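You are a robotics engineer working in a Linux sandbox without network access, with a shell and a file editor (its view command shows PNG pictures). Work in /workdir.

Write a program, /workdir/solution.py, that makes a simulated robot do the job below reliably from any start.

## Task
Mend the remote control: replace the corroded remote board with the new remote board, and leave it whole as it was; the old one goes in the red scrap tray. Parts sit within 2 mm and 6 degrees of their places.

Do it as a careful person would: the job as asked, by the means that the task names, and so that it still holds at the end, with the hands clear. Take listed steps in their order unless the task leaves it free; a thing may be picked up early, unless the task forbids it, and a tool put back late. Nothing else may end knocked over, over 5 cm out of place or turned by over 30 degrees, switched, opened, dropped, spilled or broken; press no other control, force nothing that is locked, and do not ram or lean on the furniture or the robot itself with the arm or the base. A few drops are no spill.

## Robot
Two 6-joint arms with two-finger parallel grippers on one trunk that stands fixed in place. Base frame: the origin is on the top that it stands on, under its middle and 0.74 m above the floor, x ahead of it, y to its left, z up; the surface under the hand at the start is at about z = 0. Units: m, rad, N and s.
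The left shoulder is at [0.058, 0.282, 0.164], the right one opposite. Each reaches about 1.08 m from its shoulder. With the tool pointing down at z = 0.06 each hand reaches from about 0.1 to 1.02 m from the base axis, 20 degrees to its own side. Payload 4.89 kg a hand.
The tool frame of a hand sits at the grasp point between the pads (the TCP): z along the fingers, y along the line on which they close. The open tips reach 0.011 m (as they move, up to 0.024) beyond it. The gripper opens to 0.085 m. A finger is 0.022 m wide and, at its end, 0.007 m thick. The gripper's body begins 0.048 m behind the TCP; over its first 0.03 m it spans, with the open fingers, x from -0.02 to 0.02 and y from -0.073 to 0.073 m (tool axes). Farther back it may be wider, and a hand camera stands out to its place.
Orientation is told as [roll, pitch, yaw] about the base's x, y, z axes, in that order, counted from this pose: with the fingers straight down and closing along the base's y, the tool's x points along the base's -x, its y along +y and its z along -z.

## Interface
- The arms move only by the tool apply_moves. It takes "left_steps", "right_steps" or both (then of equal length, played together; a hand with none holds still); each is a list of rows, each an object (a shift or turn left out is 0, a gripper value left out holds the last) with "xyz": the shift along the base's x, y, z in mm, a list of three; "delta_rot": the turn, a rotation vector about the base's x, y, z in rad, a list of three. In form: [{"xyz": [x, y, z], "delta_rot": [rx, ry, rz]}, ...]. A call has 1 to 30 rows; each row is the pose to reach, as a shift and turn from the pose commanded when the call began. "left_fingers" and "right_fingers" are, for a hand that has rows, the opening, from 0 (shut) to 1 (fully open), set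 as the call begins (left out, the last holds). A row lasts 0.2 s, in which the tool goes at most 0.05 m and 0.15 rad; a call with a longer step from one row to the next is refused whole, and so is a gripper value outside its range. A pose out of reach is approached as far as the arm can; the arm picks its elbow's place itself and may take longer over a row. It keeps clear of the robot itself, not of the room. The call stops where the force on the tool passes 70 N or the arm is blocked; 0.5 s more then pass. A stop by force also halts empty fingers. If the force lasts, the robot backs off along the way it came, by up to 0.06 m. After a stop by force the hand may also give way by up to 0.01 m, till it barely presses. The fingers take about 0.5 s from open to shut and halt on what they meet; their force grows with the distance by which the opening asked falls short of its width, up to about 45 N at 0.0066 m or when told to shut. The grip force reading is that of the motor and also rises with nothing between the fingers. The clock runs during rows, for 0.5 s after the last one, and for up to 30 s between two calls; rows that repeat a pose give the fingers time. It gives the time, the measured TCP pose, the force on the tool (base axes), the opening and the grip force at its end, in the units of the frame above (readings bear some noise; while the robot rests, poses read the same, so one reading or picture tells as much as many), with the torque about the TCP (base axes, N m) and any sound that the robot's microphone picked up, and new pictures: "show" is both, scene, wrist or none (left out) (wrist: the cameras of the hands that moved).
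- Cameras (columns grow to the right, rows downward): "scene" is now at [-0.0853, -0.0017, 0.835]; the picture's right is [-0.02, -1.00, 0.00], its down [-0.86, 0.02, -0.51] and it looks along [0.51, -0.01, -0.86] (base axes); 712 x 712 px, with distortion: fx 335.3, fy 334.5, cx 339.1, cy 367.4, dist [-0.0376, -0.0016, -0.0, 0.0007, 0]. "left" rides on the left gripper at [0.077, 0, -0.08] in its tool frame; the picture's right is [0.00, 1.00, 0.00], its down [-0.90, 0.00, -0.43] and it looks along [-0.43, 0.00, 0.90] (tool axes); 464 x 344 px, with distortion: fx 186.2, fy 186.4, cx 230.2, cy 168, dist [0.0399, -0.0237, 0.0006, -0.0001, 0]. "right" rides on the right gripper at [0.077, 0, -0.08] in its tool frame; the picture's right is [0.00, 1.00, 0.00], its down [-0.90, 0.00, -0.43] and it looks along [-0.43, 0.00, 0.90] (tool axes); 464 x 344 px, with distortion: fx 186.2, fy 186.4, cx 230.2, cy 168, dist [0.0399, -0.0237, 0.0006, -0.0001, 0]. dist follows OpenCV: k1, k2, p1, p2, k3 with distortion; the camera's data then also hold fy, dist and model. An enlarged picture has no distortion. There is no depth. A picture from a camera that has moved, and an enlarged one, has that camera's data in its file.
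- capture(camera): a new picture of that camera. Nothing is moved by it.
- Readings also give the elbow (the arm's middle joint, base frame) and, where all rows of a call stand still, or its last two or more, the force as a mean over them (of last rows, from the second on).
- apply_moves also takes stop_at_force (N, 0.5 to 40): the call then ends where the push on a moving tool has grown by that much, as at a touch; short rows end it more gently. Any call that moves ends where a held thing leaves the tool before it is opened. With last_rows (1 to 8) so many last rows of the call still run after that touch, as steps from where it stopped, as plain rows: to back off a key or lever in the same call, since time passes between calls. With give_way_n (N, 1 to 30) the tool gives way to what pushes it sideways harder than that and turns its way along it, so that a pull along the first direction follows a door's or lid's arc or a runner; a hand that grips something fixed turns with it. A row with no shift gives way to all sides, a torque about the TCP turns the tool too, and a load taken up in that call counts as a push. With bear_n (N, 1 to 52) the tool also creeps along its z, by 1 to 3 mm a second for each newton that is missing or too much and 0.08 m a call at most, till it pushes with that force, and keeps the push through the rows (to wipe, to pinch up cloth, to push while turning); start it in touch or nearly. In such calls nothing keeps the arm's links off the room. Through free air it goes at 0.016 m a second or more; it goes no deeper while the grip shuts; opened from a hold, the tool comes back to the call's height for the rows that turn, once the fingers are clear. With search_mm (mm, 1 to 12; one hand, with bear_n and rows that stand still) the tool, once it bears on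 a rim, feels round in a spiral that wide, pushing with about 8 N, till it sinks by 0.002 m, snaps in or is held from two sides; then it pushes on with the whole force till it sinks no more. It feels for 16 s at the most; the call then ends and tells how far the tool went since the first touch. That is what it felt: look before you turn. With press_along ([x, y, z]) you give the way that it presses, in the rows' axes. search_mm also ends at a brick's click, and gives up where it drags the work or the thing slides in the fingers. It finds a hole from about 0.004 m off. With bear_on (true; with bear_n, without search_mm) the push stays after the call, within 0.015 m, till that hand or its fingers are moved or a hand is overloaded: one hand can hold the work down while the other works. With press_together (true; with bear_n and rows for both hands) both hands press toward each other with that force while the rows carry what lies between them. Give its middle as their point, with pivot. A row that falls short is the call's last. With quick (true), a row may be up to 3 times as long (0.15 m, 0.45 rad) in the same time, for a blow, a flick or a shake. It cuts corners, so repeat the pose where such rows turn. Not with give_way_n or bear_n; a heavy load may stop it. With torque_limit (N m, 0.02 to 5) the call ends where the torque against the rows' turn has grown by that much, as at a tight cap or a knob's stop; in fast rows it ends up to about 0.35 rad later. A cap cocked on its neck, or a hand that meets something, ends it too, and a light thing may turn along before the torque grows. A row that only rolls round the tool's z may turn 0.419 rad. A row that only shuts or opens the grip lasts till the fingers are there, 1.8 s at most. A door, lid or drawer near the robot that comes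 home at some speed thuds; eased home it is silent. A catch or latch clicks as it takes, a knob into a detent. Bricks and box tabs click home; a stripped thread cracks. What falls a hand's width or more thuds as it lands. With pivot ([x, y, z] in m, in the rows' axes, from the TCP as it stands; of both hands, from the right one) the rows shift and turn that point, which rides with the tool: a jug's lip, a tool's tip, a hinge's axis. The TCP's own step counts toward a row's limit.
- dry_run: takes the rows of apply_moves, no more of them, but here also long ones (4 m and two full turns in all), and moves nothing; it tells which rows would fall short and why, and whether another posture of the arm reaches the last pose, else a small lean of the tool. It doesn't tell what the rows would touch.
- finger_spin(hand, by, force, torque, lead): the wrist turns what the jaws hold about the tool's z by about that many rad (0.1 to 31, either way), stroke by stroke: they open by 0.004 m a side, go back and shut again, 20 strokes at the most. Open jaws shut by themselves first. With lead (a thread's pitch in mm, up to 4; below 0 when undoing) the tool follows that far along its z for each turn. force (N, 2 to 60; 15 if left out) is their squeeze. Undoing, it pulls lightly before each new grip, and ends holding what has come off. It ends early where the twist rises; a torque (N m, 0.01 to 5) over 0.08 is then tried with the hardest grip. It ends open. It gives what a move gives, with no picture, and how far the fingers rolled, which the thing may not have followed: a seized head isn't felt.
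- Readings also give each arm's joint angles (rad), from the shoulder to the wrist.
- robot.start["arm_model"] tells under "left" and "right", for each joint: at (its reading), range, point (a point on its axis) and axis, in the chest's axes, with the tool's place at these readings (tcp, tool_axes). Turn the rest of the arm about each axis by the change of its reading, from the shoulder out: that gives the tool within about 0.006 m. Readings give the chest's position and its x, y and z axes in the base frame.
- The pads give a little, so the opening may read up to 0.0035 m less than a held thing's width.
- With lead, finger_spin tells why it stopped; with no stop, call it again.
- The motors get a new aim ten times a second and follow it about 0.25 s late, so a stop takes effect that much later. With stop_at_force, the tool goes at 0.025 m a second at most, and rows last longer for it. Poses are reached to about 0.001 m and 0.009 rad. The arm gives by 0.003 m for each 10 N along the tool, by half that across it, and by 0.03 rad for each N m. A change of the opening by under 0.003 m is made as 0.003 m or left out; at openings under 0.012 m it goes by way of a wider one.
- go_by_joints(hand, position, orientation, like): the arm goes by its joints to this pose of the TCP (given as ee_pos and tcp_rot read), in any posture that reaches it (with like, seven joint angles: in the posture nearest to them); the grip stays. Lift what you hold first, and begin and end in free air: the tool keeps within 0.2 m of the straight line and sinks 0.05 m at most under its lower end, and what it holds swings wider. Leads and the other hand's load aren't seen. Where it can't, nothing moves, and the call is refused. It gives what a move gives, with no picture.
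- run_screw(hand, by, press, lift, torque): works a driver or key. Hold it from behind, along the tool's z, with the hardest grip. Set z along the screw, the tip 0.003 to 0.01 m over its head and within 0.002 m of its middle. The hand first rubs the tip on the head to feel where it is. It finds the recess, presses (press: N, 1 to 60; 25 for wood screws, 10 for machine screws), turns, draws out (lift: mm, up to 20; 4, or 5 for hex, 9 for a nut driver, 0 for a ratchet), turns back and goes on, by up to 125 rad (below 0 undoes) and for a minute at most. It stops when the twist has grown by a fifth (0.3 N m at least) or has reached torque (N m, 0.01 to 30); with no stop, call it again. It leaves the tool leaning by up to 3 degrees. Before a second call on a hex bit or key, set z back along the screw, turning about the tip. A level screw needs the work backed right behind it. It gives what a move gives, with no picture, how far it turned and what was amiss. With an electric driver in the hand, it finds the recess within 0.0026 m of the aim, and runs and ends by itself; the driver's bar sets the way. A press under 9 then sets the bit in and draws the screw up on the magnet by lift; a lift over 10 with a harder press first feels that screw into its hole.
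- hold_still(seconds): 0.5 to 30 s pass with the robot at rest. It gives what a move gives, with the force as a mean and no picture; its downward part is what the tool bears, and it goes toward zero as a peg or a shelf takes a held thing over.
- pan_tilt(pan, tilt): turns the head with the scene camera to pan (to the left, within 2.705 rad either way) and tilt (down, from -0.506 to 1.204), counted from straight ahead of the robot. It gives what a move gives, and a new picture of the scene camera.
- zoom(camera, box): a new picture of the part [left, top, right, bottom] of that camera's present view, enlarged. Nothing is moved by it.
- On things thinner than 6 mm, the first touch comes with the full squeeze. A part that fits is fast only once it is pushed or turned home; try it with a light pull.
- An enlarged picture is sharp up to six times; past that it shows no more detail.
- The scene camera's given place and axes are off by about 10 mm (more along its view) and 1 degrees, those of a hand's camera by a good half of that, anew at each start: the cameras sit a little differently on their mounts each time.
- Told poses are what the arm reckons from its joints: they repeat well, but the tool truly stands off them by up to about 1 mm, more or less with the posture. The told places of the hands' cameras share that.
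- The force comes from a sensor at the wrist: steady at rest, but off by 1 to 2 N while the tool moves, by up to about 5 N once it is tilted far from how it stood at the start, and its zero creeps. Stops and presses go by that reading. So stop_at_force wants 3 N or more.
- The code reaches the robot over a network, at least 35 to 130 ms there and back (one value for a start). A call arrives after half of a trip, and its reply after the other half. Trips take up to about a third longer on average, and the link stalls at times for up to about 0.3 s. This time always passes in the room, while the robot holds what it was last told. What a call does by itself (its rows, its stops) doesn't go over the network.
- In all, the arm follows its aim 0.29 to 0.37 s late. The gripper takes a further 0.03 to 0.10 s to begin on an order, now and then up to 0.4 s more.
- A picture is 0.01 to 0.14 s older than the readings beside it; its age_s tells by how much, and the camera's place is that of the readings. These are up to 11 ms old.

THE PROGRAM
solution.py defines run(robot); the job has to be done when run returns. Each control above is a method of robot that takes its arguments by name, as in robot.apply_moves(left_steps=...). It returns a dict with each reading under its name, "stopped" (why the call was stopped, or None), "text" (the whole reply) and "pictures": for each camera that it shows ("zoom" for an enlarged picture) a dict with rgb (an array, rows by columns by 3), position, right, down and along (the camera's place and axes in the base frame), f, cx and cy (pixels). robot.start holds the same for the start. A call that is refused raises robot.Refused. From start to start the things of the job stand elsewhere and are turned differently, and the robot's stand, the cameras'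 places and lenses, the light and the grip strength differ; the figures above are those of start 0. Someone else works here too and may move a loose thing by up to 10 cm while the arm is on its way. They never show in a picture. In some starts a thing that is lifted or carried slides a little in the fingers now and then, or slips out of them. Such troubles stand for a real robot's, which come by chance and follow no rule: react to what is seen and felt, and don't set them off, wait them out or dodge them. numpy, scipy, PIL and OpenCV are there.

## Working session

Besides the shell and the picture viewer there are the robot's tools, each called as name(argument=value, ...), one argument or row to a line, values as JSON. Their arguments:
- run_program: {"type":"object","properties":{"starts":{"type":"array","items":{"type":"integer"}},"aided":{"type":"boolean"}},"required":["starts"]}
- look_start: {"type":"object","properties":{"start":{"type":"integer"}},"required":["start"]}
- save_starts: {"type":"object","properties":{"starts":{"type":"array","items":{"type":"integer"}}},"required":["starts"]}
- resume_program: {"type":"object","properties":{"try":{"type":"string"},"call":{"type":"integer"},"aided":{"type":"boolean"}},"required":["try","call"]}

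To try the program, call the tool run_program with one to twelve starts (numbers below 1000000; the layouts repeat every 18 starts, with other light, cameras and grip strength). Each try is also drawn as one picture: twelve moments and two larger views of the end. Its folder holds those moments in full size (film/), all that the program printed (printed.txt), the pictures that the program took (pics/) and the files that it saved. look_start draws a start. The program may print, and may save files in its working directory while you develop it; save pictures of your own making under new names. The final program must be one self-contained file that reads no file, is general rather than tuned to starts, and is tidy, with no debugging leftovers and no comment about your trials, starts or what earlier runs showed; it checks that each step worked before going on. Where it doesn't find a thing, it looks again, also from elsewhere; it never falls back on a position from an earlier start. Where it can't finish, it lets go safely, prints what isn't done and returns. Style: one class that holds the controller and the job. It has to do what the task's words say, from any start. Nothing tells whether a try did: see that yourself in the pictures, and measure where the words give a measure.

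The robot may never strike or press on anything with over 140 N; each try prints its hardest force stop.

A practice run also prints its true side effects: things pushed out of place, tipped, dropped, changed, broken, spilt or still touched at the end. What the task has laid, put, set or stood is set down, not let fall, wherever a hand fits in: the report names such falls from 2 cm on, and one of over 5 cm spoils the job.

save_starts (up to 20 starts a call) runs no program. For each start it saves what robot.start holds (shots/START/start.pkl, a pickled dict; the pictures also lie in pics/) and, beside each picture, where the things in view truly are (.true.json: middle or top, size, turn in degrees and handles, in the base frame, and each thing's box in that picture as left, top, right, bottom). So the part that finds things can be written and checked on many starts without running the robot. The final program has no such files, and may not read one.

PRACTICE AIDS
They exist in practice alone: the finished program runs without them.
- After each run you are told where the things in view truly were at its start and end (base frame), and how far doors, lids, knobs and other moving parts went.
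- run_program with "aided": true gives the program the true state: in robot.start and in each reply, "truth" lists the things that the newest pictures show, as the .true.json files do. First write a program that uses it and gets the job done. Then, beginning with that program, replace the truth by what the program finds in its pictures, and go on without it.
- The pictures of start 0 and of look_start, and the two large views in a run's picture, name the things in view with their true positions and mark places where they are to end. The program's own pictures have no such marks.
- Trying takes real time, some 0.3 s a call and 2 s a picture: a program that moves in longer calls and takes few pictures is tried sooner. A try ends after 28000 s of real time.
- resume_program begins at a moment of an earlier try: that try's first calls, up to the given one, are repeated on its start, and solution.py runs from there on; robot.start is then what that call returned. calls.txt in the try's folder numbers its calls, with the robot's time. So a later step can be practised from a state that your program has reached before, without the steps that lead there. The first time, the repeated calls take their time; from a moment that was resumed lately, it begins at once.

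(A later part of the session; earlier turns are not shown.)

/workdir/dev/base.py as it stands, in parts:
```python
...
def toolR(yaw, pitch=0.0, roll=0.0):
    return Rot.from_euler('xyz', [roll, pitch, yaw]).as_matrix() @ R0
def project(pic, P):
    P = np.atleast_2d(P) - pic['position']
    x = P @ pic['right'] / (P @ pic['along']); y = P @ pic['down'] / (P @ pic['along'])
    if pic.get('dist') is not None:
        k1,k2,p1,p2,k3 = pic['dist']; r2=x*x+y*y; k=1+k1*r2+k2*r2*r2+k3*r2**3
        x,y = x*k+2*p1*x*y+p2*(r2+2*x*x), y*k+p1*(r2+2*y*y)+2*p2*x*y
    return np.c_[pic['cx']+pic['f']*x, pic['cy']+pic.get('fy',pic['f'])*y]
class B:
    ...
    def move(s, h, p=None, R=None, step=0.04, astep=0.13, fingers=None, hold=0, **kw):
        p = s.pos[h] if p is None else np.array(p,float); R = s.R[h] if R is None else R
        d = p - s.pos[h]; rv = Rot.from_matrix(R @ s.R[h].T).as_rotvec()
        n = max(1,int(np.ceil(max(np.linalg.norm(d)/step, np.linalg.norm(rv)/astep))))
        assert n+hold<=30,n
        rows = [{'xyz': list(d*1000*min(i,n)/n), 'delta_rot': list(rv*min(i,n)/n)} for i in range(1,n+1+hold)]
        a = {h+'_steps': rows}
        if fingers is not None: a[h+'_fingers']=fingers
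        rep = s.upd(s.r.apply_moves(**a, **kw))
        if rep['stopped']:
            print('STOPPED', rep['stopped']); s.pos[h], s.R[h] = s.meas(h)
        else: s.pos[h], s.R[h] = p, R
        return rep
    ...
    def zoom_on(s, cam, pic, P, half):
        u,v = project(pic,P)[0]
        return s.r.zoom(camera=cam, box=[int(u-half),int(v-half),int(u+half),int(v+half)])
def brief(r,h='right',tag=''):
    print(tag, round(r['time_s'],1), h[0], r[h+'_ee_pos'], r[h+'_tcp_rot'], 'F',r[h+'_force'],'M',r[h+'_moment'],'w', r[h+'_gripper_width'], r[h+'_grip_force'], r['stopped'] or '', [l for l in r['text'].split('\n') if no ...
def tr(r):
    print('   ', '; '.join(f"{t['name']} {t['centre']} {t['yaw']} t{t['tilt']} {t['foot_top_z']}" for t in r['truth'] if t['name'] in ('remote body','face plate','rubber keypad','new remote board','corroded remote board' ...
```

```bash
cd /workdir && head -15 runs/005_start1/printed.txt | cut -c1-330; P=runs/005_start1/pics; ls $P/*.png | tr '\n' ' '; python3 - <<'EOF'
from PIL import Image
P='/workdir/runs/005_start1/pics/'
W=Image.new('RGB',(1400,520))
W.paste(Image.open(P+'005_scene.png').crop((150,100,600,480)).resize((615,520)),(0,0))
W.paste(Image.open(P+'014_left.png').resize((700,520)),(620,0))
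W.save('/workdir/pics/a.png')
EOF
```

```text
[-0.25031329 -0.29831176 -0.92106099] [-0.64278761 -0.76604444  0.        ]
 2.3 r [0.286, -0.0029, 0.1555] [-0.002, -0.399, 0.867] F [-0.9, 0.6, 0.7] M [-0.13, -0.09, -0.08] w 0.0684 0.0  
 4.3 r [0.2858, -0.0036, 0.0358] [0.002, -0.398, 0.865] F [-0.2, 1.2, 0.1] M [-0.15, -0.03, -0.04] w 0.0684 0.0  
 6.0 r [0.2858, -0.0031, 0.0363] [0.002, -0.398, 0.873] F [-1.1, 0.2, 0.3] M [-0.07, -0.1, -0.08] w 0.05 28.4  
 10.4 l [0.3506, 0.0744, 0.1457] [-0.002, -0.001, -2.274] F [0.2, -0.1, -0.3] M [0.02, 0.02, 0.0] w 0.0684 0.1  
 12.3 l [0.3512, 0.0751, 0.0454] [-0.002, -0.002, -2.27] F [-0.1, 0.0, 0.4] M [0.0, -0.02, 0.0] w 0.0684 0.1  
    remote body [0.339, 0.059, 0.02] -130.0 t0 [0.007, 0.034]; new remote board [0.386, -0.205, 0.016] -98.0 t0 [0.015, 0.017]; rubber keypad [0.351, 0.075, 0.032] -130.0 t0 [0.027, 0.037]; face plate [0.351, 0.074, 0.026] -130.0 t0 [0.02, 0.032]
 14.1 l [0.3514, 0.0749, 0.0452] [-0.002, -0.002, -2.269] F [0.8, -0.2, 0.1] M [0.01, 0.1, 0.01] w 0.05 28.6  
 15.4 l [0.3514, 0.075, 0.0459] [-0.002, 0.0, -2.269] F [0.8, -0.6, -2.4] M [0.06, 0.05, 0.02] w 0.05 28.8  
 15.4 r [0.2858, -0.0029, 0.0365] [0.002, -0.401, 0.874] F [-1.0, 1.6, 1.8] M [-0.08, -0.17, -0.05] w 0.05 28.8  
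    remote body [0.338, 0.059, 0.021] -130.0 t0 [0.007, 0.034]; new remote board [0.386, -0.205, 0.016] -98.0 t0 [0.015, 0.017]; rubber keypad [0.351, 0.075, 0.032] -130.0 t0 [0.027, 0.037]; face plate [0.351, 0.075, 0.027] -130.0 t0 [0.021, 0.033]
 16.8 l [0.3516, 0.0751, 0.0475] [-0.002, 0.004, -2.269] F [0.7, -0.7, -5.8] M [0.3, -0.22, 0.0] w 0.05 29.2  
 16.8 r [0.2862, -0.0027, 0.0379] [0.002, -0.407, 0.874] F [-1.1, 1.5, 4.8] M [-0.09, -0.14, -0.01] w 0.05 28.6  
    remote body [0.339, 0.06, 0.023] -130.0 t0 [0.009, 0.037]; new remote board [0.386, -0.205, 0.016] -98.0 t0 [0.015, 0.017]; rubber keypad [0.351, 0.075, 0.034] -130.0 t0 [0.029, 0.039]; face plate [0.351, 0.075, 0.028] -130.0 t0 [0.022, 0.035]
 18.0 l [0.3514, 0.075, 0.0507] [-0.002, -0.002, -2.271] F [0.6, 0.4, -0.7] M [-0.06, 0.08, 0.0] w 0.05 28.7  ['heard: pop']
runs/005_start1/pics/000_left.png runs/005_start1/pics/000_right.png runs/005_start1/pics/000_scene.png runs/005_start1/pics/006_left.png runs/005_start1/pics/006_scene.png runs/005_start1/pics/008_left.png runs/005_start1/pics/009_left.png runs/005_start1/pics/010_left.png runs/005_start1/pics/012_left.png runs/005_start1/pics/013_left.png runs/005_start1/pics/014_left.png runs/005_start1/pics/015_left.png runs/005_start1/pics/017_left.png runs/005_start1/pics/017_scene.png Traceback (most recent call last):
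  File "<stdin>", line 4, in <module>
    fp = builtins.open(filename, "rb")
FileNotFoundError: [Errno 2] No such file or directory: '/workdir/runs/005_start1/pics/005_scene.png'
```

View /workdir/pics/a.png

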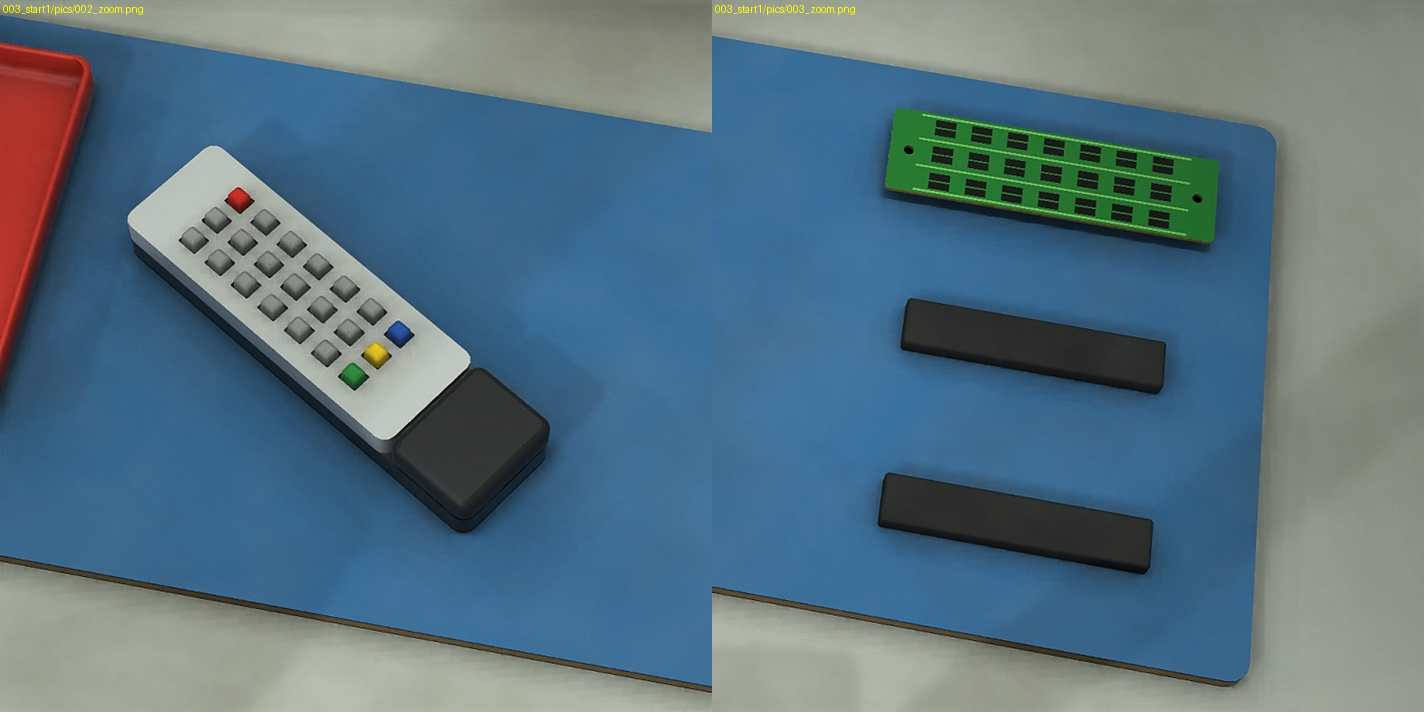

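```bash
cd /workdir && cat > dev/io_.py <<'EOF'
import json, numpy as np
from PIL import Image
def load(path):
    path=path.replace('.png','').replace('.json','')
    d=json.load(open(path+'.json'))
    for k in ('position','right','down','along','dist'):
        if k in d: d[k]=np.array(d[k],float)
    d['rgb']=np.array(Image.open(path+'.png').convert('RGB'))
    return d
def back(pic,u,v,z):
    d=pic['along']+pic['right']*(u-pic['cx'])/pic['f']+pic['down']*(v-pic['cy'])/pic.get('fy',pic['f'])
    return pic['position']+d*(z-pic['position'][2])/d[2]
EOF
python3 - <<'EOF'
import sys; sys.path.insert(0,'/workdir/dev')
from io_ import *
p=load('/workdir/runs/003_start1/pics/003_zoom')
nb=np.mean([back(p,u-712,v,0.017) for u,v in ((908.5,150),(1197,198))],0); print(nb, np.linalg.norm(back(p,908.5-712,150,0.017)-back(p,1197-712,198,0.017)))
y=np.radians(-98); U=np.array([np.cos(y),np.sin(y),0]); V=np.array([-np.sin(y),np.cos(y),0])
for q in ([(908,298),(1166,343),(1162,388),(901,343)],[(885,472),(1153,520),(1149,568),(878,521)]):
    P=np.array([back(p,u-712,v,0.015) for u,v in q])-nb
    print(np.round(P@U,4),np.round(P@V,4))
P='/workdir/runs/005_start1/pics/'
W=Image.new('RGB',(1000,400))
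W.paste(Image.open(P+'006_scene.png').crop((150,100,600,480)).resize((470,400)),(0,0))
W.paste(Image.open(P+'017_left.png').resize((530,400)),(470,0))
W.save('/workdir/pics/c.png')
EOF
```

```text
[ 0.40050918 -0.20339012  0.017     ] 0.1185082919882117
[-0.0513  0.0517  0.0515 -0.0517] [-0.0678 -0.0679 -0.0881 -0.0885]
[-0.0513  0.0519  0.0517 -0.0515] [-0.1452 -0.1451 -0.1651 -0.166 ]
```

View /workdir/pics/c.png

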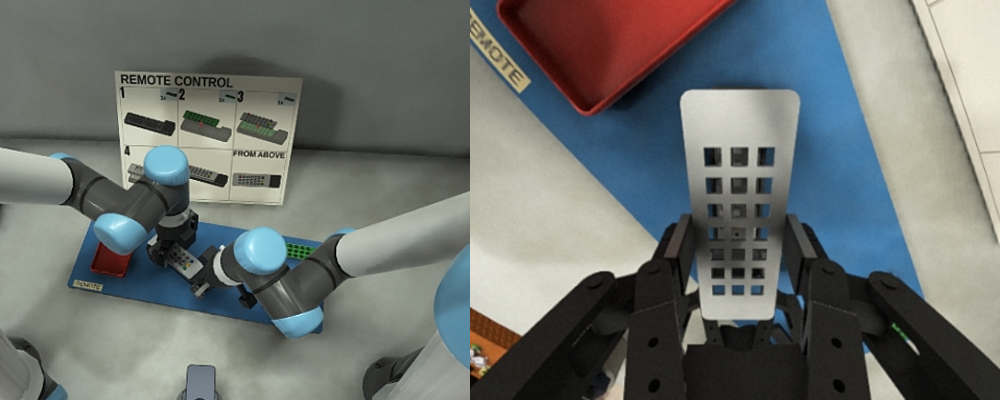

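```bash
cd /workdir && cat > dev/e4.py <<'EOF'
def run(robot):
    b = B(robot)
    T = {t['name']:t for t in robot.start['truth']}
    c = np.array(T['face plate']['centre']); yaw=np.radians(T['remote body']['yaw'])
    cb = np.array(T['remote body']['centre'])
    ax=np.array([np.cos(yaw),np.sin(yaw),0]); n=np.array([-np.sin(yaw),np.cos(yaw),0])
    nb=np.array(T['new remote board']['centre']); jy=np.radians(T['new remote board']['yaw']); V=np.array([-np.sin(jy),np.cos(jy),0]);U=np.array([np.cos(jy),np.sin(jy),0])
    def xy(p,z): return [p[0],p[1],z]
    def views(tag, c, yaw, z, full=True):
        a=np.array([np.cos(yaw),np.sin(yaw),0])
        L=[(0,0.03,0.0)]+([(np.pi/2,0.03,0.0),(np.pi/2,0.03,-0.55),(np.pi,0.03,0.0)] if full else [])
        for dy,off,pitch in L:
            Y=yaw+dy; a=np.array([np.cos(Y),np.sin(Y),0])
            p=np.array(xy(c,z))+a*(off if pitch==0 else 0.0)
            r=b.move('left', p, toolR(Y,pitch), hold=2, show='wrist'); pic=r['pictures']['left']; print(tag,'view',dy,pitch)
            uv=project(pic,[c+np.array([np.cos(yaw),np.sin(yaw),0])*s for s in (-0.075,0.115)])
            m=uv.mean(0); h=max(abs(uv[1,1]-uv[0,1])/2+15,(abs(uv[1,0]-uv[0,0])/2+25)*0.75)
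            robot.zoom(camera='left', box=[int(m[0]-h*4/3),int(m[1]-h),int(m[0]+h*4/3),int(m[1]+h)])
            if dy==np.pi/2:
                for s in (-0.05,0.0,0.05): b.zoom_on('left',pic,c+ax*s,42)
        b.move('left', xy(c,z), toolR(yaw))
    b.move('right', [0.3,-0.5,0.3])
    r=b.move('left', xy(c,0.2), toolR(yaw))
    # tip reach
    q=c-n*0.0+U*-0.0-V*0.09
    b.move('left', xy(q,0.1), toolR(jy+np.pi/2))
    for f in (1.0,0.75,0.59,0.45,0.0):
        b.move('left', xy(q,0.04), fingers=f, hold=2)
        r=b.move('left', xy(q,0.012), step=0.001, stop_at_force=4); brief(r,'left','touch')
    b.move('left', xy(q,0.1), fingers=1.0)
    views('whole', c, yaw, 0.075)
    b.move('left', xy(c,0.2))
    g = cb+ax*0.072
    Rr = toolR(yaw+np.pi, -0.4)
    tip=np.array([g[0],g[1],0.016]); p=tip-Rr[:,2]*0.0215
    r=b.move('right', p+[0,0,0.12], Rr, fingers=0.8)
    r=b.move('right', p, Rr, step=0.02)
    r=b.move('right', fingers=0.0, hold=3)
    r=b.move('left', xy(c,0.1), toolR(yaw), fingers=0.8)
    r=b.move('left', [c[0],c[1],0.045], step=0.02)
    r=b.move('left', fingers=0.0, hold=3)
    r=b.move('left', xy(c,0.06), step=0.002); brief(r,'left')
    b.move('right', fingers=0.8, hold=2)
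    b.move('right', p+ax*0.05+[0,0,0.1]); b.move('right', [0.3,-0.5,0.3], toolR(0))
    r=b.move('left', xy(c,0.09))
    r1=nb-V*0.152
    r=b.move('left', xy(r1,0.07), toolR(jy), show='wrist'); brief(r,'left')
    r=b.move('left', xy(r1,0.045)); r=b.move('left', xy(r1,0.025), step=0.001, stop_at_force=3, show='wrist'); brief(r,'left','face down'); tr(r)
    r=b.move('left', fingers=0.8, hold=2); r=b.move('left', xy(r1,0.09), fingers=1.0, show='wrist'); tr(r)
    views('keypad', c, yaw, 0.075)
    b.move('left', xy(c,0.06), fingers=0.6, hold=2)
    r=b.move('left', xy(c,0.0495), step=0.005, hold=1, show='wrist'); brief(r,'left')
    r=b.move('left', fingers=0.4, hold=3, show='wrist'); brief(r,'left'); tr(r)
    r=b.move('left', xy(c,0.065), step=0.002, show='wrist'); brief(r,'left'); tr(r)
EOF
cat dev/base.py dev/e4.py > solution.py
```

```text
(no output)
```

run_program(
  starts=[8],
  aided=true,
)

```text
start 8: the program crashed; ended at 57 s after 28 calls; force stops 0; side effects: none; picture: runs/006_start8/film.png
truly, at the start (base frame, m): remote body middle [0.259, -0.012, 0.02], turned -90.0 degrees; new remote board middle [0.396, -0.209, 0.016], turned -94.0 degrees; rubber keypad middle [0.259, 0.008, 0.032], turned -90.0 degrees; face plate middle [0.259, 0.008, 0.026], turned -90.0 degrees; red scrap tray top [0.36, 0.214, 0.011], turned 86.0 degrees; remote control leaflet middle [0.625, -0.076, 0.133], turned -90.0 degrees; scrap tray middle [0.36, 0.214, 0.016], turned -94.0 degrees; job board middle [0.336, 0.006, 0.008], turned -94.0 degrees
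truly, at the end (base frame, m): remote body middle [0.259, -0.012, 0.02], turned -90.0 degrees; new remote board middle [0.396, -0.209, 0.016], turned -94.0 degrees; rubber keypad middle [0.259, 0.008, 0.032], turned -90.0 degrees; face plate middle [0.259, 0.008, 0.026], turned -90.0 degrees; red scrap tray top [0.36, 0.214, 0.011], turned 86.0 degrees; job board middle [0.336, 0.006, 0.008], turned -94.0 degrees; scrap tray middle [0.36, 0.214, 0.016], turned -94.0 degrees; remote control leaflet middle [0.625, -0.076, 0.133], turned -90.0 degrees
w 0.0504 0.1 stopped in row 22 (left hand): the force on the tool changed by as much as was asked; the commanded pose now lies on the row's line, as far along as the tool got ["stopped in row 22 (left hand): the force on the tool changed by as much as was asked; the commanded pose now lies on the row's line, as far along as the tool got"]
STOPPED stopped in row 20 (left hand): the force on the tool changed by as much as was asked; the commanded pose now lies on the row's line, as far along as the tool got
touch 36.1 l [0.1696, 0.0144, 0.0223] [0.002, 0.0, -0.073] F [0.1, 0.0, 0.7] M [0.01, 0.02, -0.01] w 0.0384 0.2 stopped in row 20 (left hand): the force on the tool changed by as much as was asked; the commanded pose now lies on the row's line, as far along as the tool got ["stopped in row 20 (left hand): the force on the tool changed by as much as was asked; the commanded pose now lies on the row's line, as far along as the tool got"]
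STOPPED stopped in row 19 (left hand): the force on the tool changed by as much as was asked; the commanded pose now lies on the row's line, as far along as the tool got
touch 41.7 l [0.1693, 0.0142, 0.0237] [0.002, 0.0, -0.073] F [0.0, -0.6, 0.7] M [0.06, -0.02, 0.01] w 0.0 28.8 stopped in row 19 (left hand): the force on the tool changed by as much as was asked; the commanded pose now lies on the row's line, as far along as the tool got ["stopped in row 19 (left hand): the force on the tool changed by as much as was asked; the commanded pose now lies on the row's line, as far along as the tool got"]
whole view 0 0.0
whole view 1.5707963267948966 0.0
whole view 1.5707963267948966 -0.55
whole view 3.141592653589793 0.0
Traceback (most recent call last):
  File "solution.py", line 76, in run
    views('whole', c, yaw, 0.075)
    ~~~~~^^^^^^^^^^^^^^^^^^^^^^^^
  File "solution.py", line 63, in views
    robot.zoom(camera='left', box=[int(m[0]-h*4/3),int(m[1]-h),int(m[0]+h*4/3),int(m[1]+h)])
    ~~~~~~~~~~^^^^^^^^^^^^^^^^^^^^^^^^^^^^^^^^^^^^^^^^^^^^^^^^^^^^^^^^^^^^^^^^^^^^^^^^^^^^^^
Refused: -94 is not a number from 0 to 344
```

```bash
cd /workdir && grep ^touch runs/006_start8/printed.txt | cut -c1-120; python3 - <<'EOF'
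s=open('dev/base.py').read()
s=s.replace("print('STOPPED', rep['stopped']); ","")
s=s.replace("r['stopped'] or '', [l for l in r['text'].split('\\n') if not any(l.startswith(k) for k in ('time_s',","(r['stopped'] or '')[:60], [l for l in r['text'].split('\\n') if not any(l.startswith(k) for k in ('stopped','time_s',")
s=s.replace("        return s.r.zoom(camera=cam, box=[int(u-half),int(v-half),int(u+half),int(v+half)])","        return s.zoom(cam,[u-half,v-half,u+half,v+half])\n    def zoom(s,cam,box):\n        W,H=(712,712) if cam=='scene' else (464,344)\n        return s.r.zoom(camera=cam, box=[int(np.clip(x,0,m)) for x,m in zip(box,(W,H,W,H))])")
open('dev/base.py','w').write(s)
s=open('dev/e4.py').read()
s=s.replace("robot.zoom(camera='left', box=[","b.zoom('left',[")
i=s.index("    # tip reach"); j=s.index("    views('whole'")
s=s[:i]+s[j:]
open('dev/e4.py','w').write(s)
EOF
cat dev/base.py dev/e4.py > solution.py
```

```text
touch 17.1 l [0.1691, 0.0143, 0.0119] [0.002, 0.0, -0.073] F [-0.1, 0.2, 0.2] M [-0.05, -0.02, 0.0] w 0.0852 0.0  
touch 24.0 l [0.1691, 0.014, 0.0176] [0.002, 0.0, -0.073] F [-0.5, 0.3, 1.4] M [0.0, -0.04, -0.02] w 0.0643 0.1 stopped 
touch 30.2 l [0.1688, 0.0145, 0.0206] [0.002, 0.0, -0.073] F [-0.4, 0.2, 1.1] M [-0.02, -0.04, 0.0] w 0.0504 0.1 stopped
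touch 36.1 l [0.1696, 0.0144, 0.0223] [0.002, 0.0, -0.073] F [0.1, 0.0, 0.7] M [0.01, 0.02, -0.01] w 0.0384 0.2 stopped 
touch 41.7 l [0.1693, 0.0142, 0.0237] [0.002, 0.0, -0.073] F [0.0, -0.6, 0.7] M [0.06, -0.02, 0.01] w 0.0 28.8 stopped i
```

run_program(
  starts=[8],
  aided=true,
)

```text
start 8: the program ran to its end; ended at 81 s after 53 calls; force stops 0; side effects: rc keys is still touched; picture: runs/007_start8/film.png
truly, at the start (base frame, m): remote body middle [0.259, -0.012, 0.02], turned -90.0 degrees; new remote board middle [0.396, -0.209, 0.016], turned -94.0 degrees; rubber keypad middle [0.259, 0.008, 0.032], turned -90.0 degrees; face plate middle [0.259, 0.008, 0.026], turned -90.0 degrees; red scrap tray top [0.36, 0.214, 0.011], turned 86.0 degrees; remote control leaflet middle [0.625, -0.076, 0.133], turned -90.0 degrees; scrap tray middle [0.36, 0.214, 0.016], turned -94.0 degrees; job board middle [0.336, 0.006, 0.008], turned -94.0 degrees
truly, at the end (base frame, m): remote body middle [0.258, -0.012, 0.02], turned -90.0 degrees; new remote board middle [0.396, -0.209, 0.016], turned -94.0 degrees; rubber keypad middle [0.26, 0.008, 0.046], turned -90.0 degrees; face plate middle [0.244, -0.198, 0.013], turned -94.0 degrees; corroded remote board middle [0.259, 0.008, 0.026], turned -90.0 degrees; red scrap tray top [0.36, 0.214, 0.011], turned 86.0 degrees; job board middle [0.336, 0.006, 0.008], turned -94.0 degrees; scrap tray middle [0.36, 0.214, 0.016], turned -94.0 degrees; remote control leaflet middle [0.625, -0.076, 0.133], turned -90.0 degrees
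whole view 0 0.0
whole view 1.5707963267948966 0.0
whole view 1.5707963267948966 -0.55
whole view 3.141592653589793 0.0
 39.1 l [0.2592, 0.0077, 0.06] [0.004, 0.003, -1.571] F [0.0, 0.2, -0.4] M [-0.02, 0.01, -0.01] w 0.0499 39.5  ['heard: pop']
 48.4 l [0.2433, -0.1983, 0.0697] [0.003, 0.004, -1.639] F [-0.4, 0.4, 0.0] M [-0.08, -0.03, -0.01] w 0.0499 40.0  
face down 53.1 l [0.2438, -0.1985, 0.0319] [0.004, 0.002, -1.637] F [-0.5, 0.7, 1.7] M [0.04, -0.07, 0.02] w 0.0499 39.3 stopped in row 16 (left hand): the force on the tool changed 
    remote body [0.258, -0.012, 0.02] -90.0 t0 [0.007, 0.034]; new remote board [0.396, -0.209, 0.016] -94.0 t0 [0.015, 0.017]; rubber keypad [0.258, 0.008, 0.032] -90.0 t0 [0.027, 0.037]; face plate [0.244, -0.198, 0.013] -94.0 t0 [0.007, 0.019]
    remote body [0.258, -0.012, 0.02] -90.0 t0 [0.007, 0.034]; new remote board [0.396, -0.209, 0.016] -94.0 t0 [0.015, 0.017]; rubber keypad [0.258, 0.008, 0.032] -90.0 t0 [0.027, 0.037]; face plate [0.244, -0.198, 0.013] -94.0 t0 [0.007, 0.019]
keypad view 0 0.0
keypad view 1.5707963267948966 0.0
keypad view 1.5707963267948966 -0.55
keypad view 3.141592653589793 0.0
 76.6 l [0.259, 0.008, 0.0502] [-0.003, -0.002, -1.576] F [0.0, -0.2, 0.4] M [0.02, 0.0, 0.01] w 0.0512 0.0  
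 78.3 l [0.2589, 0.008, 0.0503] [-0.003, 0.0, -1.576] F [-0.2, -0.1, 0.7] M [0.03, 0.05, 0.01] w 0.0343 0.8  
    remote body [0.258, -0.012, 0.02] -90.0 t0 [0.007, 0.034]; new remote board [0.396, -0.209, 0.016] -94.0 t0 [0.015, 0.017]; rubber keypad [0.259, 0.008, 0.031] -90.0 t0 [0.026, 0.036]; face plate [0.244, -0.198, 0.013] -94.0 t0 [0.007, 0.019]; corroded remote board [0.259, 0.008, 0.026] -90.0 t0 [0.025, 0.027]
 80.6 l [0.2594, 0.008, 0.0653] [-0.003, -0.002, -1.576] F [-0.1, -0.2, -0.9] M [0.04, -0.01, -0.02] w 0.0343 1.3  
    remote body [0.258, -0.012, 0.02] -90.0 t0 [0.007, 0.034]; new remote board [0.396, -0.209, 0.016] -94.0 t0 [0.015, 0.017]; rubber keypad [0.26, 0.008, 0.046] -90.0 t0 [0.042, 0.051]; face plate [0.244, -0.198, 0.013] -94.0 t0 [0.007, 0.019]; corroded remote board [0.259, 0.008, 0.026] -90.0 t0 [0.025, 0.027]
```

```bash
cd /workdir && ls runs/007_start8/pics/*.png | xargs -n1 basename | tr '\n' ' '; cat > dev/sheet.py <<'EOF'
import sys, glob
from PIL import Image, ImageDraw
def sheet(files, out, cols=3, w=464):
    h=int(w*0.75)
    W=Image.new('RGB',(w*min(cols,len(files)),h*((len(files)+cols-1)//cols)))
    for k,f in enumerate(files):
        i=Image.open(f).convert('RGB'); s=min(w/i.width,h/i.height); i=i.resize((int(i.width*s),int(i.height*s)),Image.LANCZOS)
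        ImageDraw.Draw(i).text((3,3),f.split('/')[-1],fill=(255,255,0))
        W.paste(i,((k%cols)*w,(k//cols)*h))
    W.save(out)
if __name__=='__main__':
    import os
    out='/workdir/pics/s.png'
    if os.path.exists(out): os.remove(out)
    run=glob.glob(f'/workdir/runs/{int(sys.argv[1]):03d}_*')[0]
    fs=[]
    for a in sys.argv[4:]:
        fs+=sorted(glob.glob(f'{run}/pics/{a.zfill(3) if a.isdigit() else a}*.png'))
    sheet(fs, out, int(sys.argv[2]), int(sys.argv[3]))
EOF
```

```text
000_left.png 000_right.png 000_scene.png 004_left.png 005_zoom.png 006_left.png 008_zoom.png 009_zoom.png 010_zoom.png 011_zoom.png 012_left.png 013_zoom.png 014_zoom.png 015_zoom.png 016_zoom.png 017_left.png 019_zoom.png 037_left.png 040_left.png 043_left.png 044_left.png 045_zoom.png 046_left.png 048_zoom.png 049_zoom.png 050_zoom.png 051_zoom.png 052_left.png 053_zoom.png 054_zoom.png 055_zoom.png 056_zoom.png 057_left.png 059_zoom.png 063_left.png 064_left.png 065_left.png 
```

```bash
cd /workdir && python3 dev/sheet.py 7 3 500 43 45 48 49 53 54 56 64 65
```

```text
(no output)
```

View /workdir/pics/s.png

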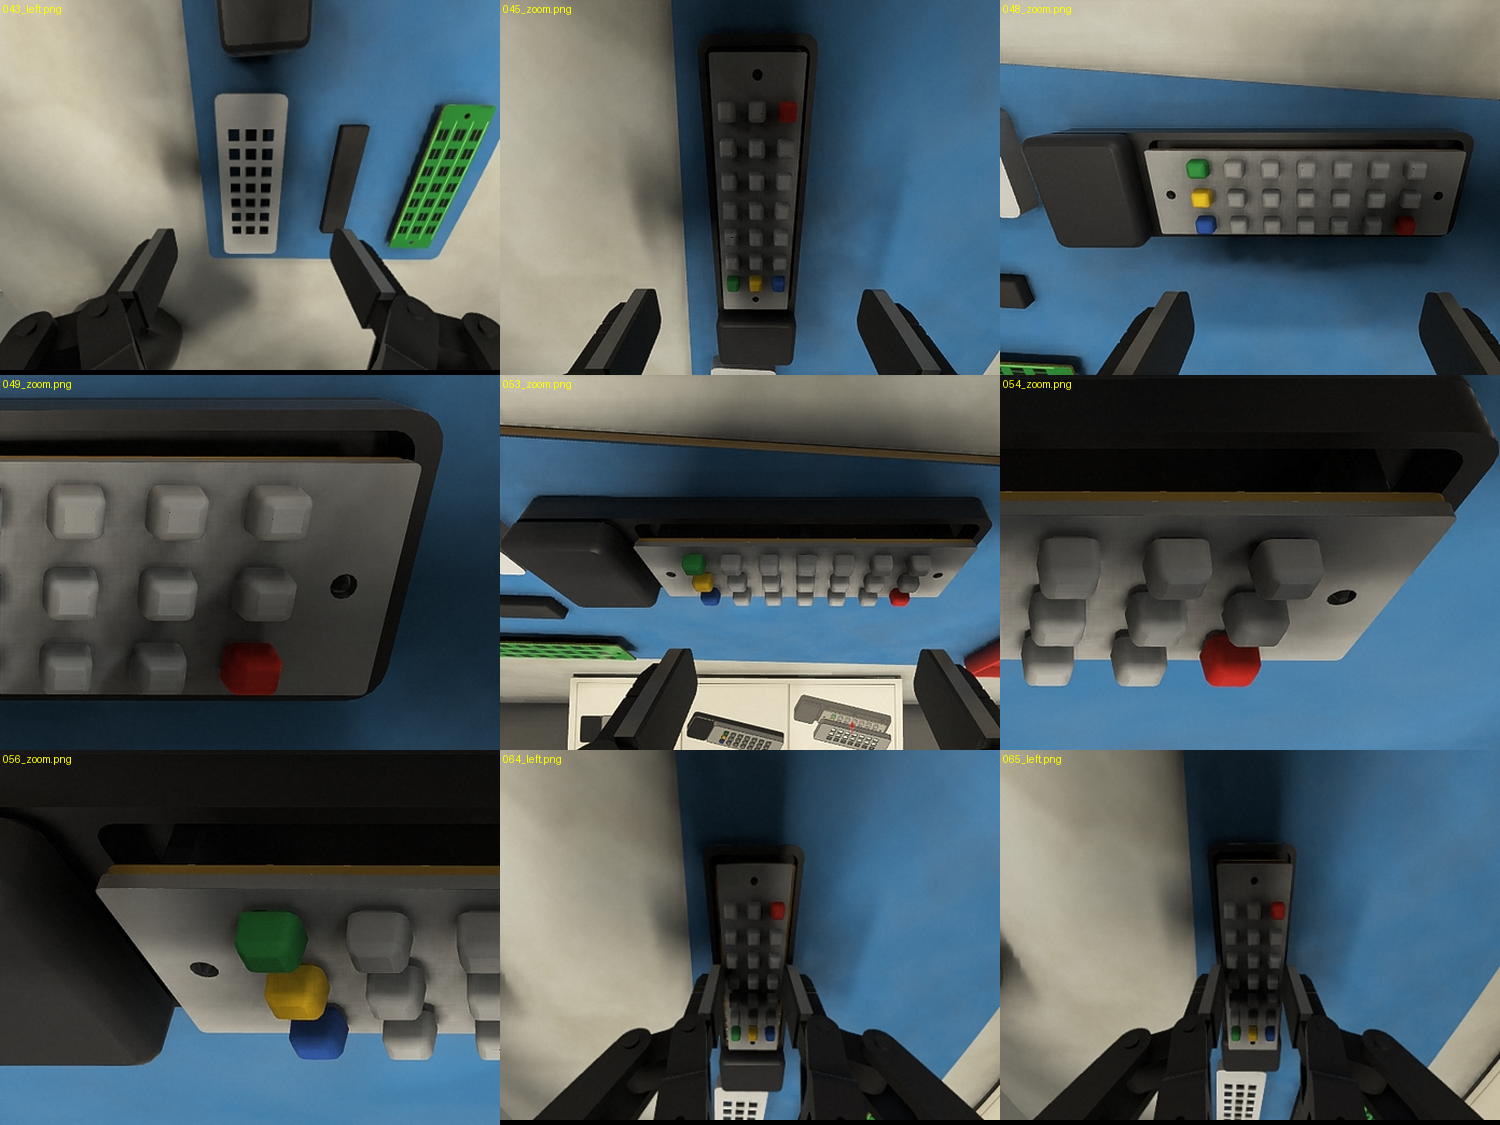

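```bash
cd /workdir && tail -3 runs/007_start8/calls.txt; python3 - <<'EOF'
s=open('dev/e4.py').read()
i=s.index("    def xy(");j=s.index("    b.move('right', [0.3,-0.5,0.3])")
head='''def run(robot):
    b = B(robot)
    c = np.array([0.2587,0.008,0.026]); yaw=np.radians(-90)
    ax=np.array([np.cos(yaw),np.sin(yaw),0]); n=np.array([-np.sin(yaw),np.cos(yaw),0])
    nb=np.array([0.396,-0.209,0.016]); jy=np.radians(-94); V=np.array([-np.sin(jy),np.cos(jy),0]);U=np.array([np.cos(jy),np.sin(jy),0])
    tray=np.array([0.36,0.214,0.011])
    def zz():
        b.zoom('left',[130,70,330,300])
'''
tail='''
    b.R['left']=toolR(yaw)
    zz()
    r2=nb-V*0.076
    r=b.move('left', xy(r2,0.07), toolR(jy), show='wrist'); zz()
    r=b.move('left', xy(r2,0.045)); r=b.move('left', xy(r2,0.033), step=0.001, stop_at_force=3, show='wrist'); brief(r,'left','keys down'); tr(r)
    r=b.move('left', fingers=0.6, hold=2); r=b.move('left', xy(r2,0.075)+U*0.03, fingers=1.0, show='wrist'); tr(r); zz()
    views('old', c, yaw, 0.07)
    b.move('left', xy(c,0.06), fingers=0.6, hold=2)
    r=b.move('left', xy(c,0.0455), step=0.005, hold=1, show='wrist'); brief(r,'left'); zz()
    r=b.move('left', fingers=0.41, hold=3, show='wrist'); brief(r,'left'); tr(r); zz()
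    r=b.move('left', xy(c,0.065), step=0.002, show='wrist'); brief(r,'left'); tr(r); zz()
    r=b.move('left', xy(tray,0.07), toolR(jy), show='wrist'); brief(r,'left'); tr(r)
    r=b.move('left', xy(tray,0.045)); r=b.move('left', xy(tray,0.025), step=0.001, stop_at_force=3, show='wrist'); brief(r,'left','old down'); tr(r)
    r=b.move('left', fingers=0.55, hold=2); r=b.move('left', xy(tray,0.09), show='wrist'); tr(r)
    b.move('left', fingers=1.0)
    views('empty', c, yaw, 0.065)
    views('new', nb, jy, 0.06)
    b.move('left', xy(nb,0.05), fingers=0.6, hold=2)
    r=b.move('left', xy(nb,0.0355), step=0.005, hold=1, show='wrist'); brief(r,'left')
    r=b.move('left', fingers=0.41, hold=3, show='wrist'); brief(r,'left'); tr(r)
    r=b.move('left', xy(nb,0.07), step=0.01, show='wrist'); brief(r,'left'); tr(r); zz()
    r=b.move('left', xy(c,0.07)+n*0.05, toolR(yaw), hold=2, show='wrist'); brief(r,'left'); tr(r)
    r=b.move('left', xy(c,0.055), toolR(yaw), hold=2, show='wrist'); brief(r,'left'); tr(r); zz()
    r=b.move('left', xy(c,0.04), step=0.001, stop_at_force=3, show='wrist'); brief(r,'left','new down'); tr(r); zz()
    r=b.move('left', fingers=0.6, hold=2); r=b.move('left', xy(c,0.07)+ax*0.03, show='wrist'); tr(r); zz()
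'''
open('dev/e5.py','w').write(head+s[i:j]+tail)
EOF
cat dev/base.py dev/e5.py > solution.py
```

```text
51 76.6 s apply_moves
52 78.3 s apply_moves
53 80.6 s apply_moves
```

resume_program(
  try="007_start8",
  call=53,
  aided=true,
)

```text
start 8: the program ran to its end; ended at 175 s after 79 calls; force stops 0; side effects: none; picture: runs/008_start8/film.png
truly, at the start (base frame, m): remote body middle [0.259, -0.012, 0.02], turned -90.0 degrees; new remote board middle [0.396, -0.209, 0.016], turned -94.0 degrees; rubber keypad middle [0.259, 0.008, 0.032], turned -90.0 degrees; face plate middle [0.259, 0.008, 0.026], turned -90.0 degrees; red scrap tray top [0.36, 0.214, 0.011], turned 86.0 degrees; remote control leaflet middle [0.625, -0.076, 0.133], turned -90.0 degrees; scrap tray middle [0.36, 0.214, 0.016], turned -94.0 degrees; job board middle [0.336, 0.006, 0.008], turned -94.0 degrees
truly, at the end (base frame, m): remote body middle [0.258, -0.012, 0.02], turned -90.0 degrees; new remote board middle [0.259, 0.008, 0.026], turned -90.0 degrees; rubber keypad middle [0.32, -0.204, 0.02], turned -94.0 degrees; face plate middle [0.244, -0.198, 0.013], turned -94.0 degrees; corroded remote board middle [0.359, 0.214, 0.026], turned -94.0 degrees; red scrap tray top [0.36, 0.214, 0.011], turned 86.0 degrees; job board middle [0.336, 0.006, 0.008], turned -94.0 degrees; scrap tray middle [0.36, 0.214, 0.016], turned -94.0 degrees; remote control leaflet middle [0.625, -0.076, 0.133], turned -90.0 degrees
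te board [0.359, 0.214, 0.026] -94.0 t0 [0.025, 0.027]
empty view 0 0.0
empty view 1.5707963267948966 0.0
empty view 1.5707963267948966 -0.55
empty view 3.141592653589793 0.0
new view 0 0.0
new view 1.5707963267948966 0.0
new view 1.5707963267948966 -0.55
new view 3.141592653589793 0.0
 162.7 l [0.3961, -0.2091, 0.0349] [-0.002, 0.004, -1.641] F [0.2, 0.0, 0.3] M [-0.02, 0.03, 0.0] w 0.0508 0.0  
 164.6 l [0.3961, -0.2091, 0.035] [-0.002, 0.004, -1.641] F [0.3, 0.2, 0.3] M [-0.05, 0.04, 0.0] w 0.0379 19.1  
    remote body [0.258, -0.012, 0.02] -90.0 t0 [0.007, 0.034]; new remote board [0.396, -0.209, 0.016] -94.0 t3 [0.015, 0.018]; rubber keypad [0.32, -0.204, 0.02] -94.0 t0 [0.015, 0.025]; face plate [0.244, -0.198, 0.013] -94.0 t0 [0.007, 0.019]
 166.1 l [0.396, -0.2092, 0.0695] [-0.002, 0.004, -1.641] F [0.0, 0.1, 0.1] M [-0.01, 0.01, -0.02] w 0.0379 18.9  
    remote body [0.258, -0.012, 0.02] -90.0 t0 [0.007, 0.034]; new remote board [0.396, -0.209, 0.051] -94.0 t3 [0.049, 0.053]; rubber keypad [0.32, -0.204, 0.02] -94.0 t0 [0.015, 0.025]; face plate [0.244, -0.198, 0.013] -94.0 t0 [0.007, 0.019]
 168.4 l [0.3087, 0.0076, 0.0693] [0.0, 0.003, -1.575] F [0.7, -0.2, 0.0] M [0.01, 0.09, 0.0] w 0.0379 18.4  
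    remote body [0.258, -0.012, 0.02] -90.0 t0 [0.007, 0.034]; new remote board [0.309, 0.008, 0.05] -90.0 t3 [0.049, 0.052]; rubber keypad [0.32, -0.204, 0.02] -94.0 t0 [0.015, 0.025]; face plate [0.244, -0.198, 0.013] -94.0 t0 [0.007, 0.019]
 169.9 l [0.2587, 0.008, 0.0554] [0.0, 0.003, -1.575] F [0.0, 0.3, 0.4] M [-0.04, 0.03, -0.01] w 0.0379 18.8  
    remote body [0.258, -0.012, 0.02] -90.0 t0 [0.007, 0.034]; new remote board [0.259, 0.008, 0.036] -90.0 t3 [0.034, 0.038]; rubber keypad [0.32, -0.204, 0.02] -94.0 t0 [0.015, 0.025]; face plate [0.244, -0.198, 0.013] -94.0 t0 [0.007, 0.019]
new down 172.8 l [0.2588, 0.0076, 0.0457] [0.0, 0.003, -1.575] F [0.6, 0.3, 0.6] M [-0.05, 0.07, -0.01] w 0.0379 19.4 stopped in row 11 (left hand): the force on the tool changed 
    remote body [0.258, -0.012, 0.02] -90.0 t0 [0.007, 0.034]; new remote board [0.259, 0.008, 0.027] -90.0 t3 [0.025, 0.028]; rubber keypad [0.32, -0.204, 0.02] -94.0 t0 [0.015, 0.025]; face plate [0.244, -0.198, 0.013] -94.0 t0 [0.007, 0.019]
    remote body [0.258, -0.012, 0.02] -90.0 t0 [0.007, 0.034]; new remote board [0.259, 0.008, 0.026] -90.0 t0 [0.025, 0.027]; rubber keypad [0.32, -0.204, 0.02] -94.0 t0 [0.015, 0.025]; face plate [0.244, -0.198, 0.013] -94.0 t0 [0.007, 0.019]
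```

```bash
cd /workdir && grep -v view runs/008_start8/printed.txt | head -18 | sed 's/remote body[^;]*; //; s/face plate[^;]*; //; s/new remote board[^;]*; //' | cut -c1-200; ls runs/008_start8/pics/*.png | xargs -n1 basename | sed 's/.png//' | tr '\n' ' '
```

```text
keys down 86.1 l [0.32, -0.2037, 0.0375] [-0.007, -0.003, -1.646] F [0.1, -0.2, -0.6] M [0.04, 0.04, 0.0] w 0.0343 0.6 stopped in row 10 (left hand): the force on the tool changed 
    rubber keypad [0.32, -0.204, 0.02] -94.0 t0 [0.015, 0.025]; face plate [0.244, -0.198, 0.013] -94.0 t0 [0.007, 0.019]
    rubber keypad [0.32, -0.204, 0.02] -94.0 t0 [0.015, 0.025]; face plate [0.244, -0.198, 0.013] -94.0 t0 [0.007, 0.019]
 109.9 l [0.2583, 0.008, 0.0461] [0.003, 0.004, -1.571] F [-0.2, -0.3, 0.2] M [0.04, -0.02, 0.01] w 0.0512 0.0  
 111.9 l [0.2583, 0.0079, 0.0466] [0.002, 0.004, -1.571] F [-0.6, 0.1, 3.8] M [0.07, 0.06, -0.01] w 0.0379 18.1  
    rubber keypad [0.32, -0.204, 0.02] -94.0 t0 [0.015, 0.025]; corroded remote board [0.258, 0.008, 0.026] -90.0 t1 [0.025, 0.027]
 114.7 l [0.2582, 0.0081, 0.065] [0.003, 0.004, -1.571] F [0.0, -0.1, -0.1] M [0.0, 0.01, 0.0] w 0.0379 18.8  
    rubber keypad [0.32, -0.204, 0.02] -94.0 t0 [0.015, 0.025]; corroded remote board [0.258, 0.008, 0.045] -90.0 t1 [0.043, 0.046]
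 116.7 l [0.3596, 0.2137, 0.0703] [0.004, -0.002, -1.639] F [-0.6, 0.0, -0.1] M [-0.01, -0.09, 0.0] w 0.0379 18.5  
    rubber keypad [0.32, -0.204, 0.02] -94.0 t0 [0.015, 0.025]; corroded remote board [0.359, 0.213, 0.049] -94.0 t1 [0.048, 0.051]
old down 118.6 l [0.3599, 0.2143, 0.047] [0.004, -0.002, -1.639] F [0.8, -0.4, 1.2] M [0.08, 0.08, -0.01] w 0.0379 18.9 stopped in row 2 (left hand): the force on the tool changed  
    rubber keypad [0.32, -0.204, 0.02] -94.0 t0 [0.015, 0.025]; corroded remote board [0.36, 0.214, 0.026] -94.0 t1 [0.025, 0.027]
    rubber keypad [0.32, -0.204, 0.02] -94.0 t0 [0.015, 0.025]; corroded remote board [0.359, 0.214, 0.026] -94.0 t0 [0.025, 0.027]
 162.7 l [0.3961, -0.2091, 0.0349] [-0.002, 0.004, -1.641] F [0.2, 0.0, 0.3] M [-0.02, 0.03, 0.0] w 0.0508 0.0  
 164.6 l [0.3961, -0.2091, 0.035] [-0.002, 0.004, -1.641] F [0.3, 0.2, 0.3] M [-0.05, 0.04, 0.0] w 0.0379 19.1  
    rubber keypad [0.32, -0.204, 0.02] -94.0 t0 [0.015, 0.025]; face plate [0.244, -0.198, 0.013] -94.0 t0 [0.007, 0.019]
 166.1 l [0.396, -0.2092, 0.0695] [-0.002, 0.004, -1.641] F [0.0, 0.1, 0.1] M [-0.01, 0.01, -0.02] w 0.0379 18.9  
    rubber keypad [0.32, -0.204, 0.02] -94.0 t0 [0.015, 0.025]; face plate [0.244, -0.198, 0.013] -94.0 t0 [0.007, 0.019]
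066_left 068_zoom 069_left 070_zoom 072_left 075_left 076_zoom 077_left 078_zoom 080_left 081_zoom 082_zoom 083_zoom 084_zoom 085_left 087_zoom 088_zoom 089_zoom 090_zoom 091_left 092_zoom 096_left 097_zoom 098_left 099_zoom 100_left 102_zoom 103_left 105_left 107_left 110_left 111_zoom 112_left 114_zoom 115_zoom 116_zoom 117_zoom 118_left 119_zoom 120_zoom 121_zoom 122_zoom 123_left 124_zoom 127_left 128_zoom 129_left 130_zoom 131_zoom 132_zoom 133_zoom 134_left 136_zoom 137_zoom 138_zoom 139_zoom 140_left 141_zoom 145_left 146_left 147_left 148_zoom 149_left 151_left 152_zoom 153_left 154_zoom 156_left 157_zoom 
```

```bash
cd /workdir && python3 dev/sheet.py 8 3 500 68 76 78 81 83 110 114 115 120 130 147 151
```

```text
(no output)
```

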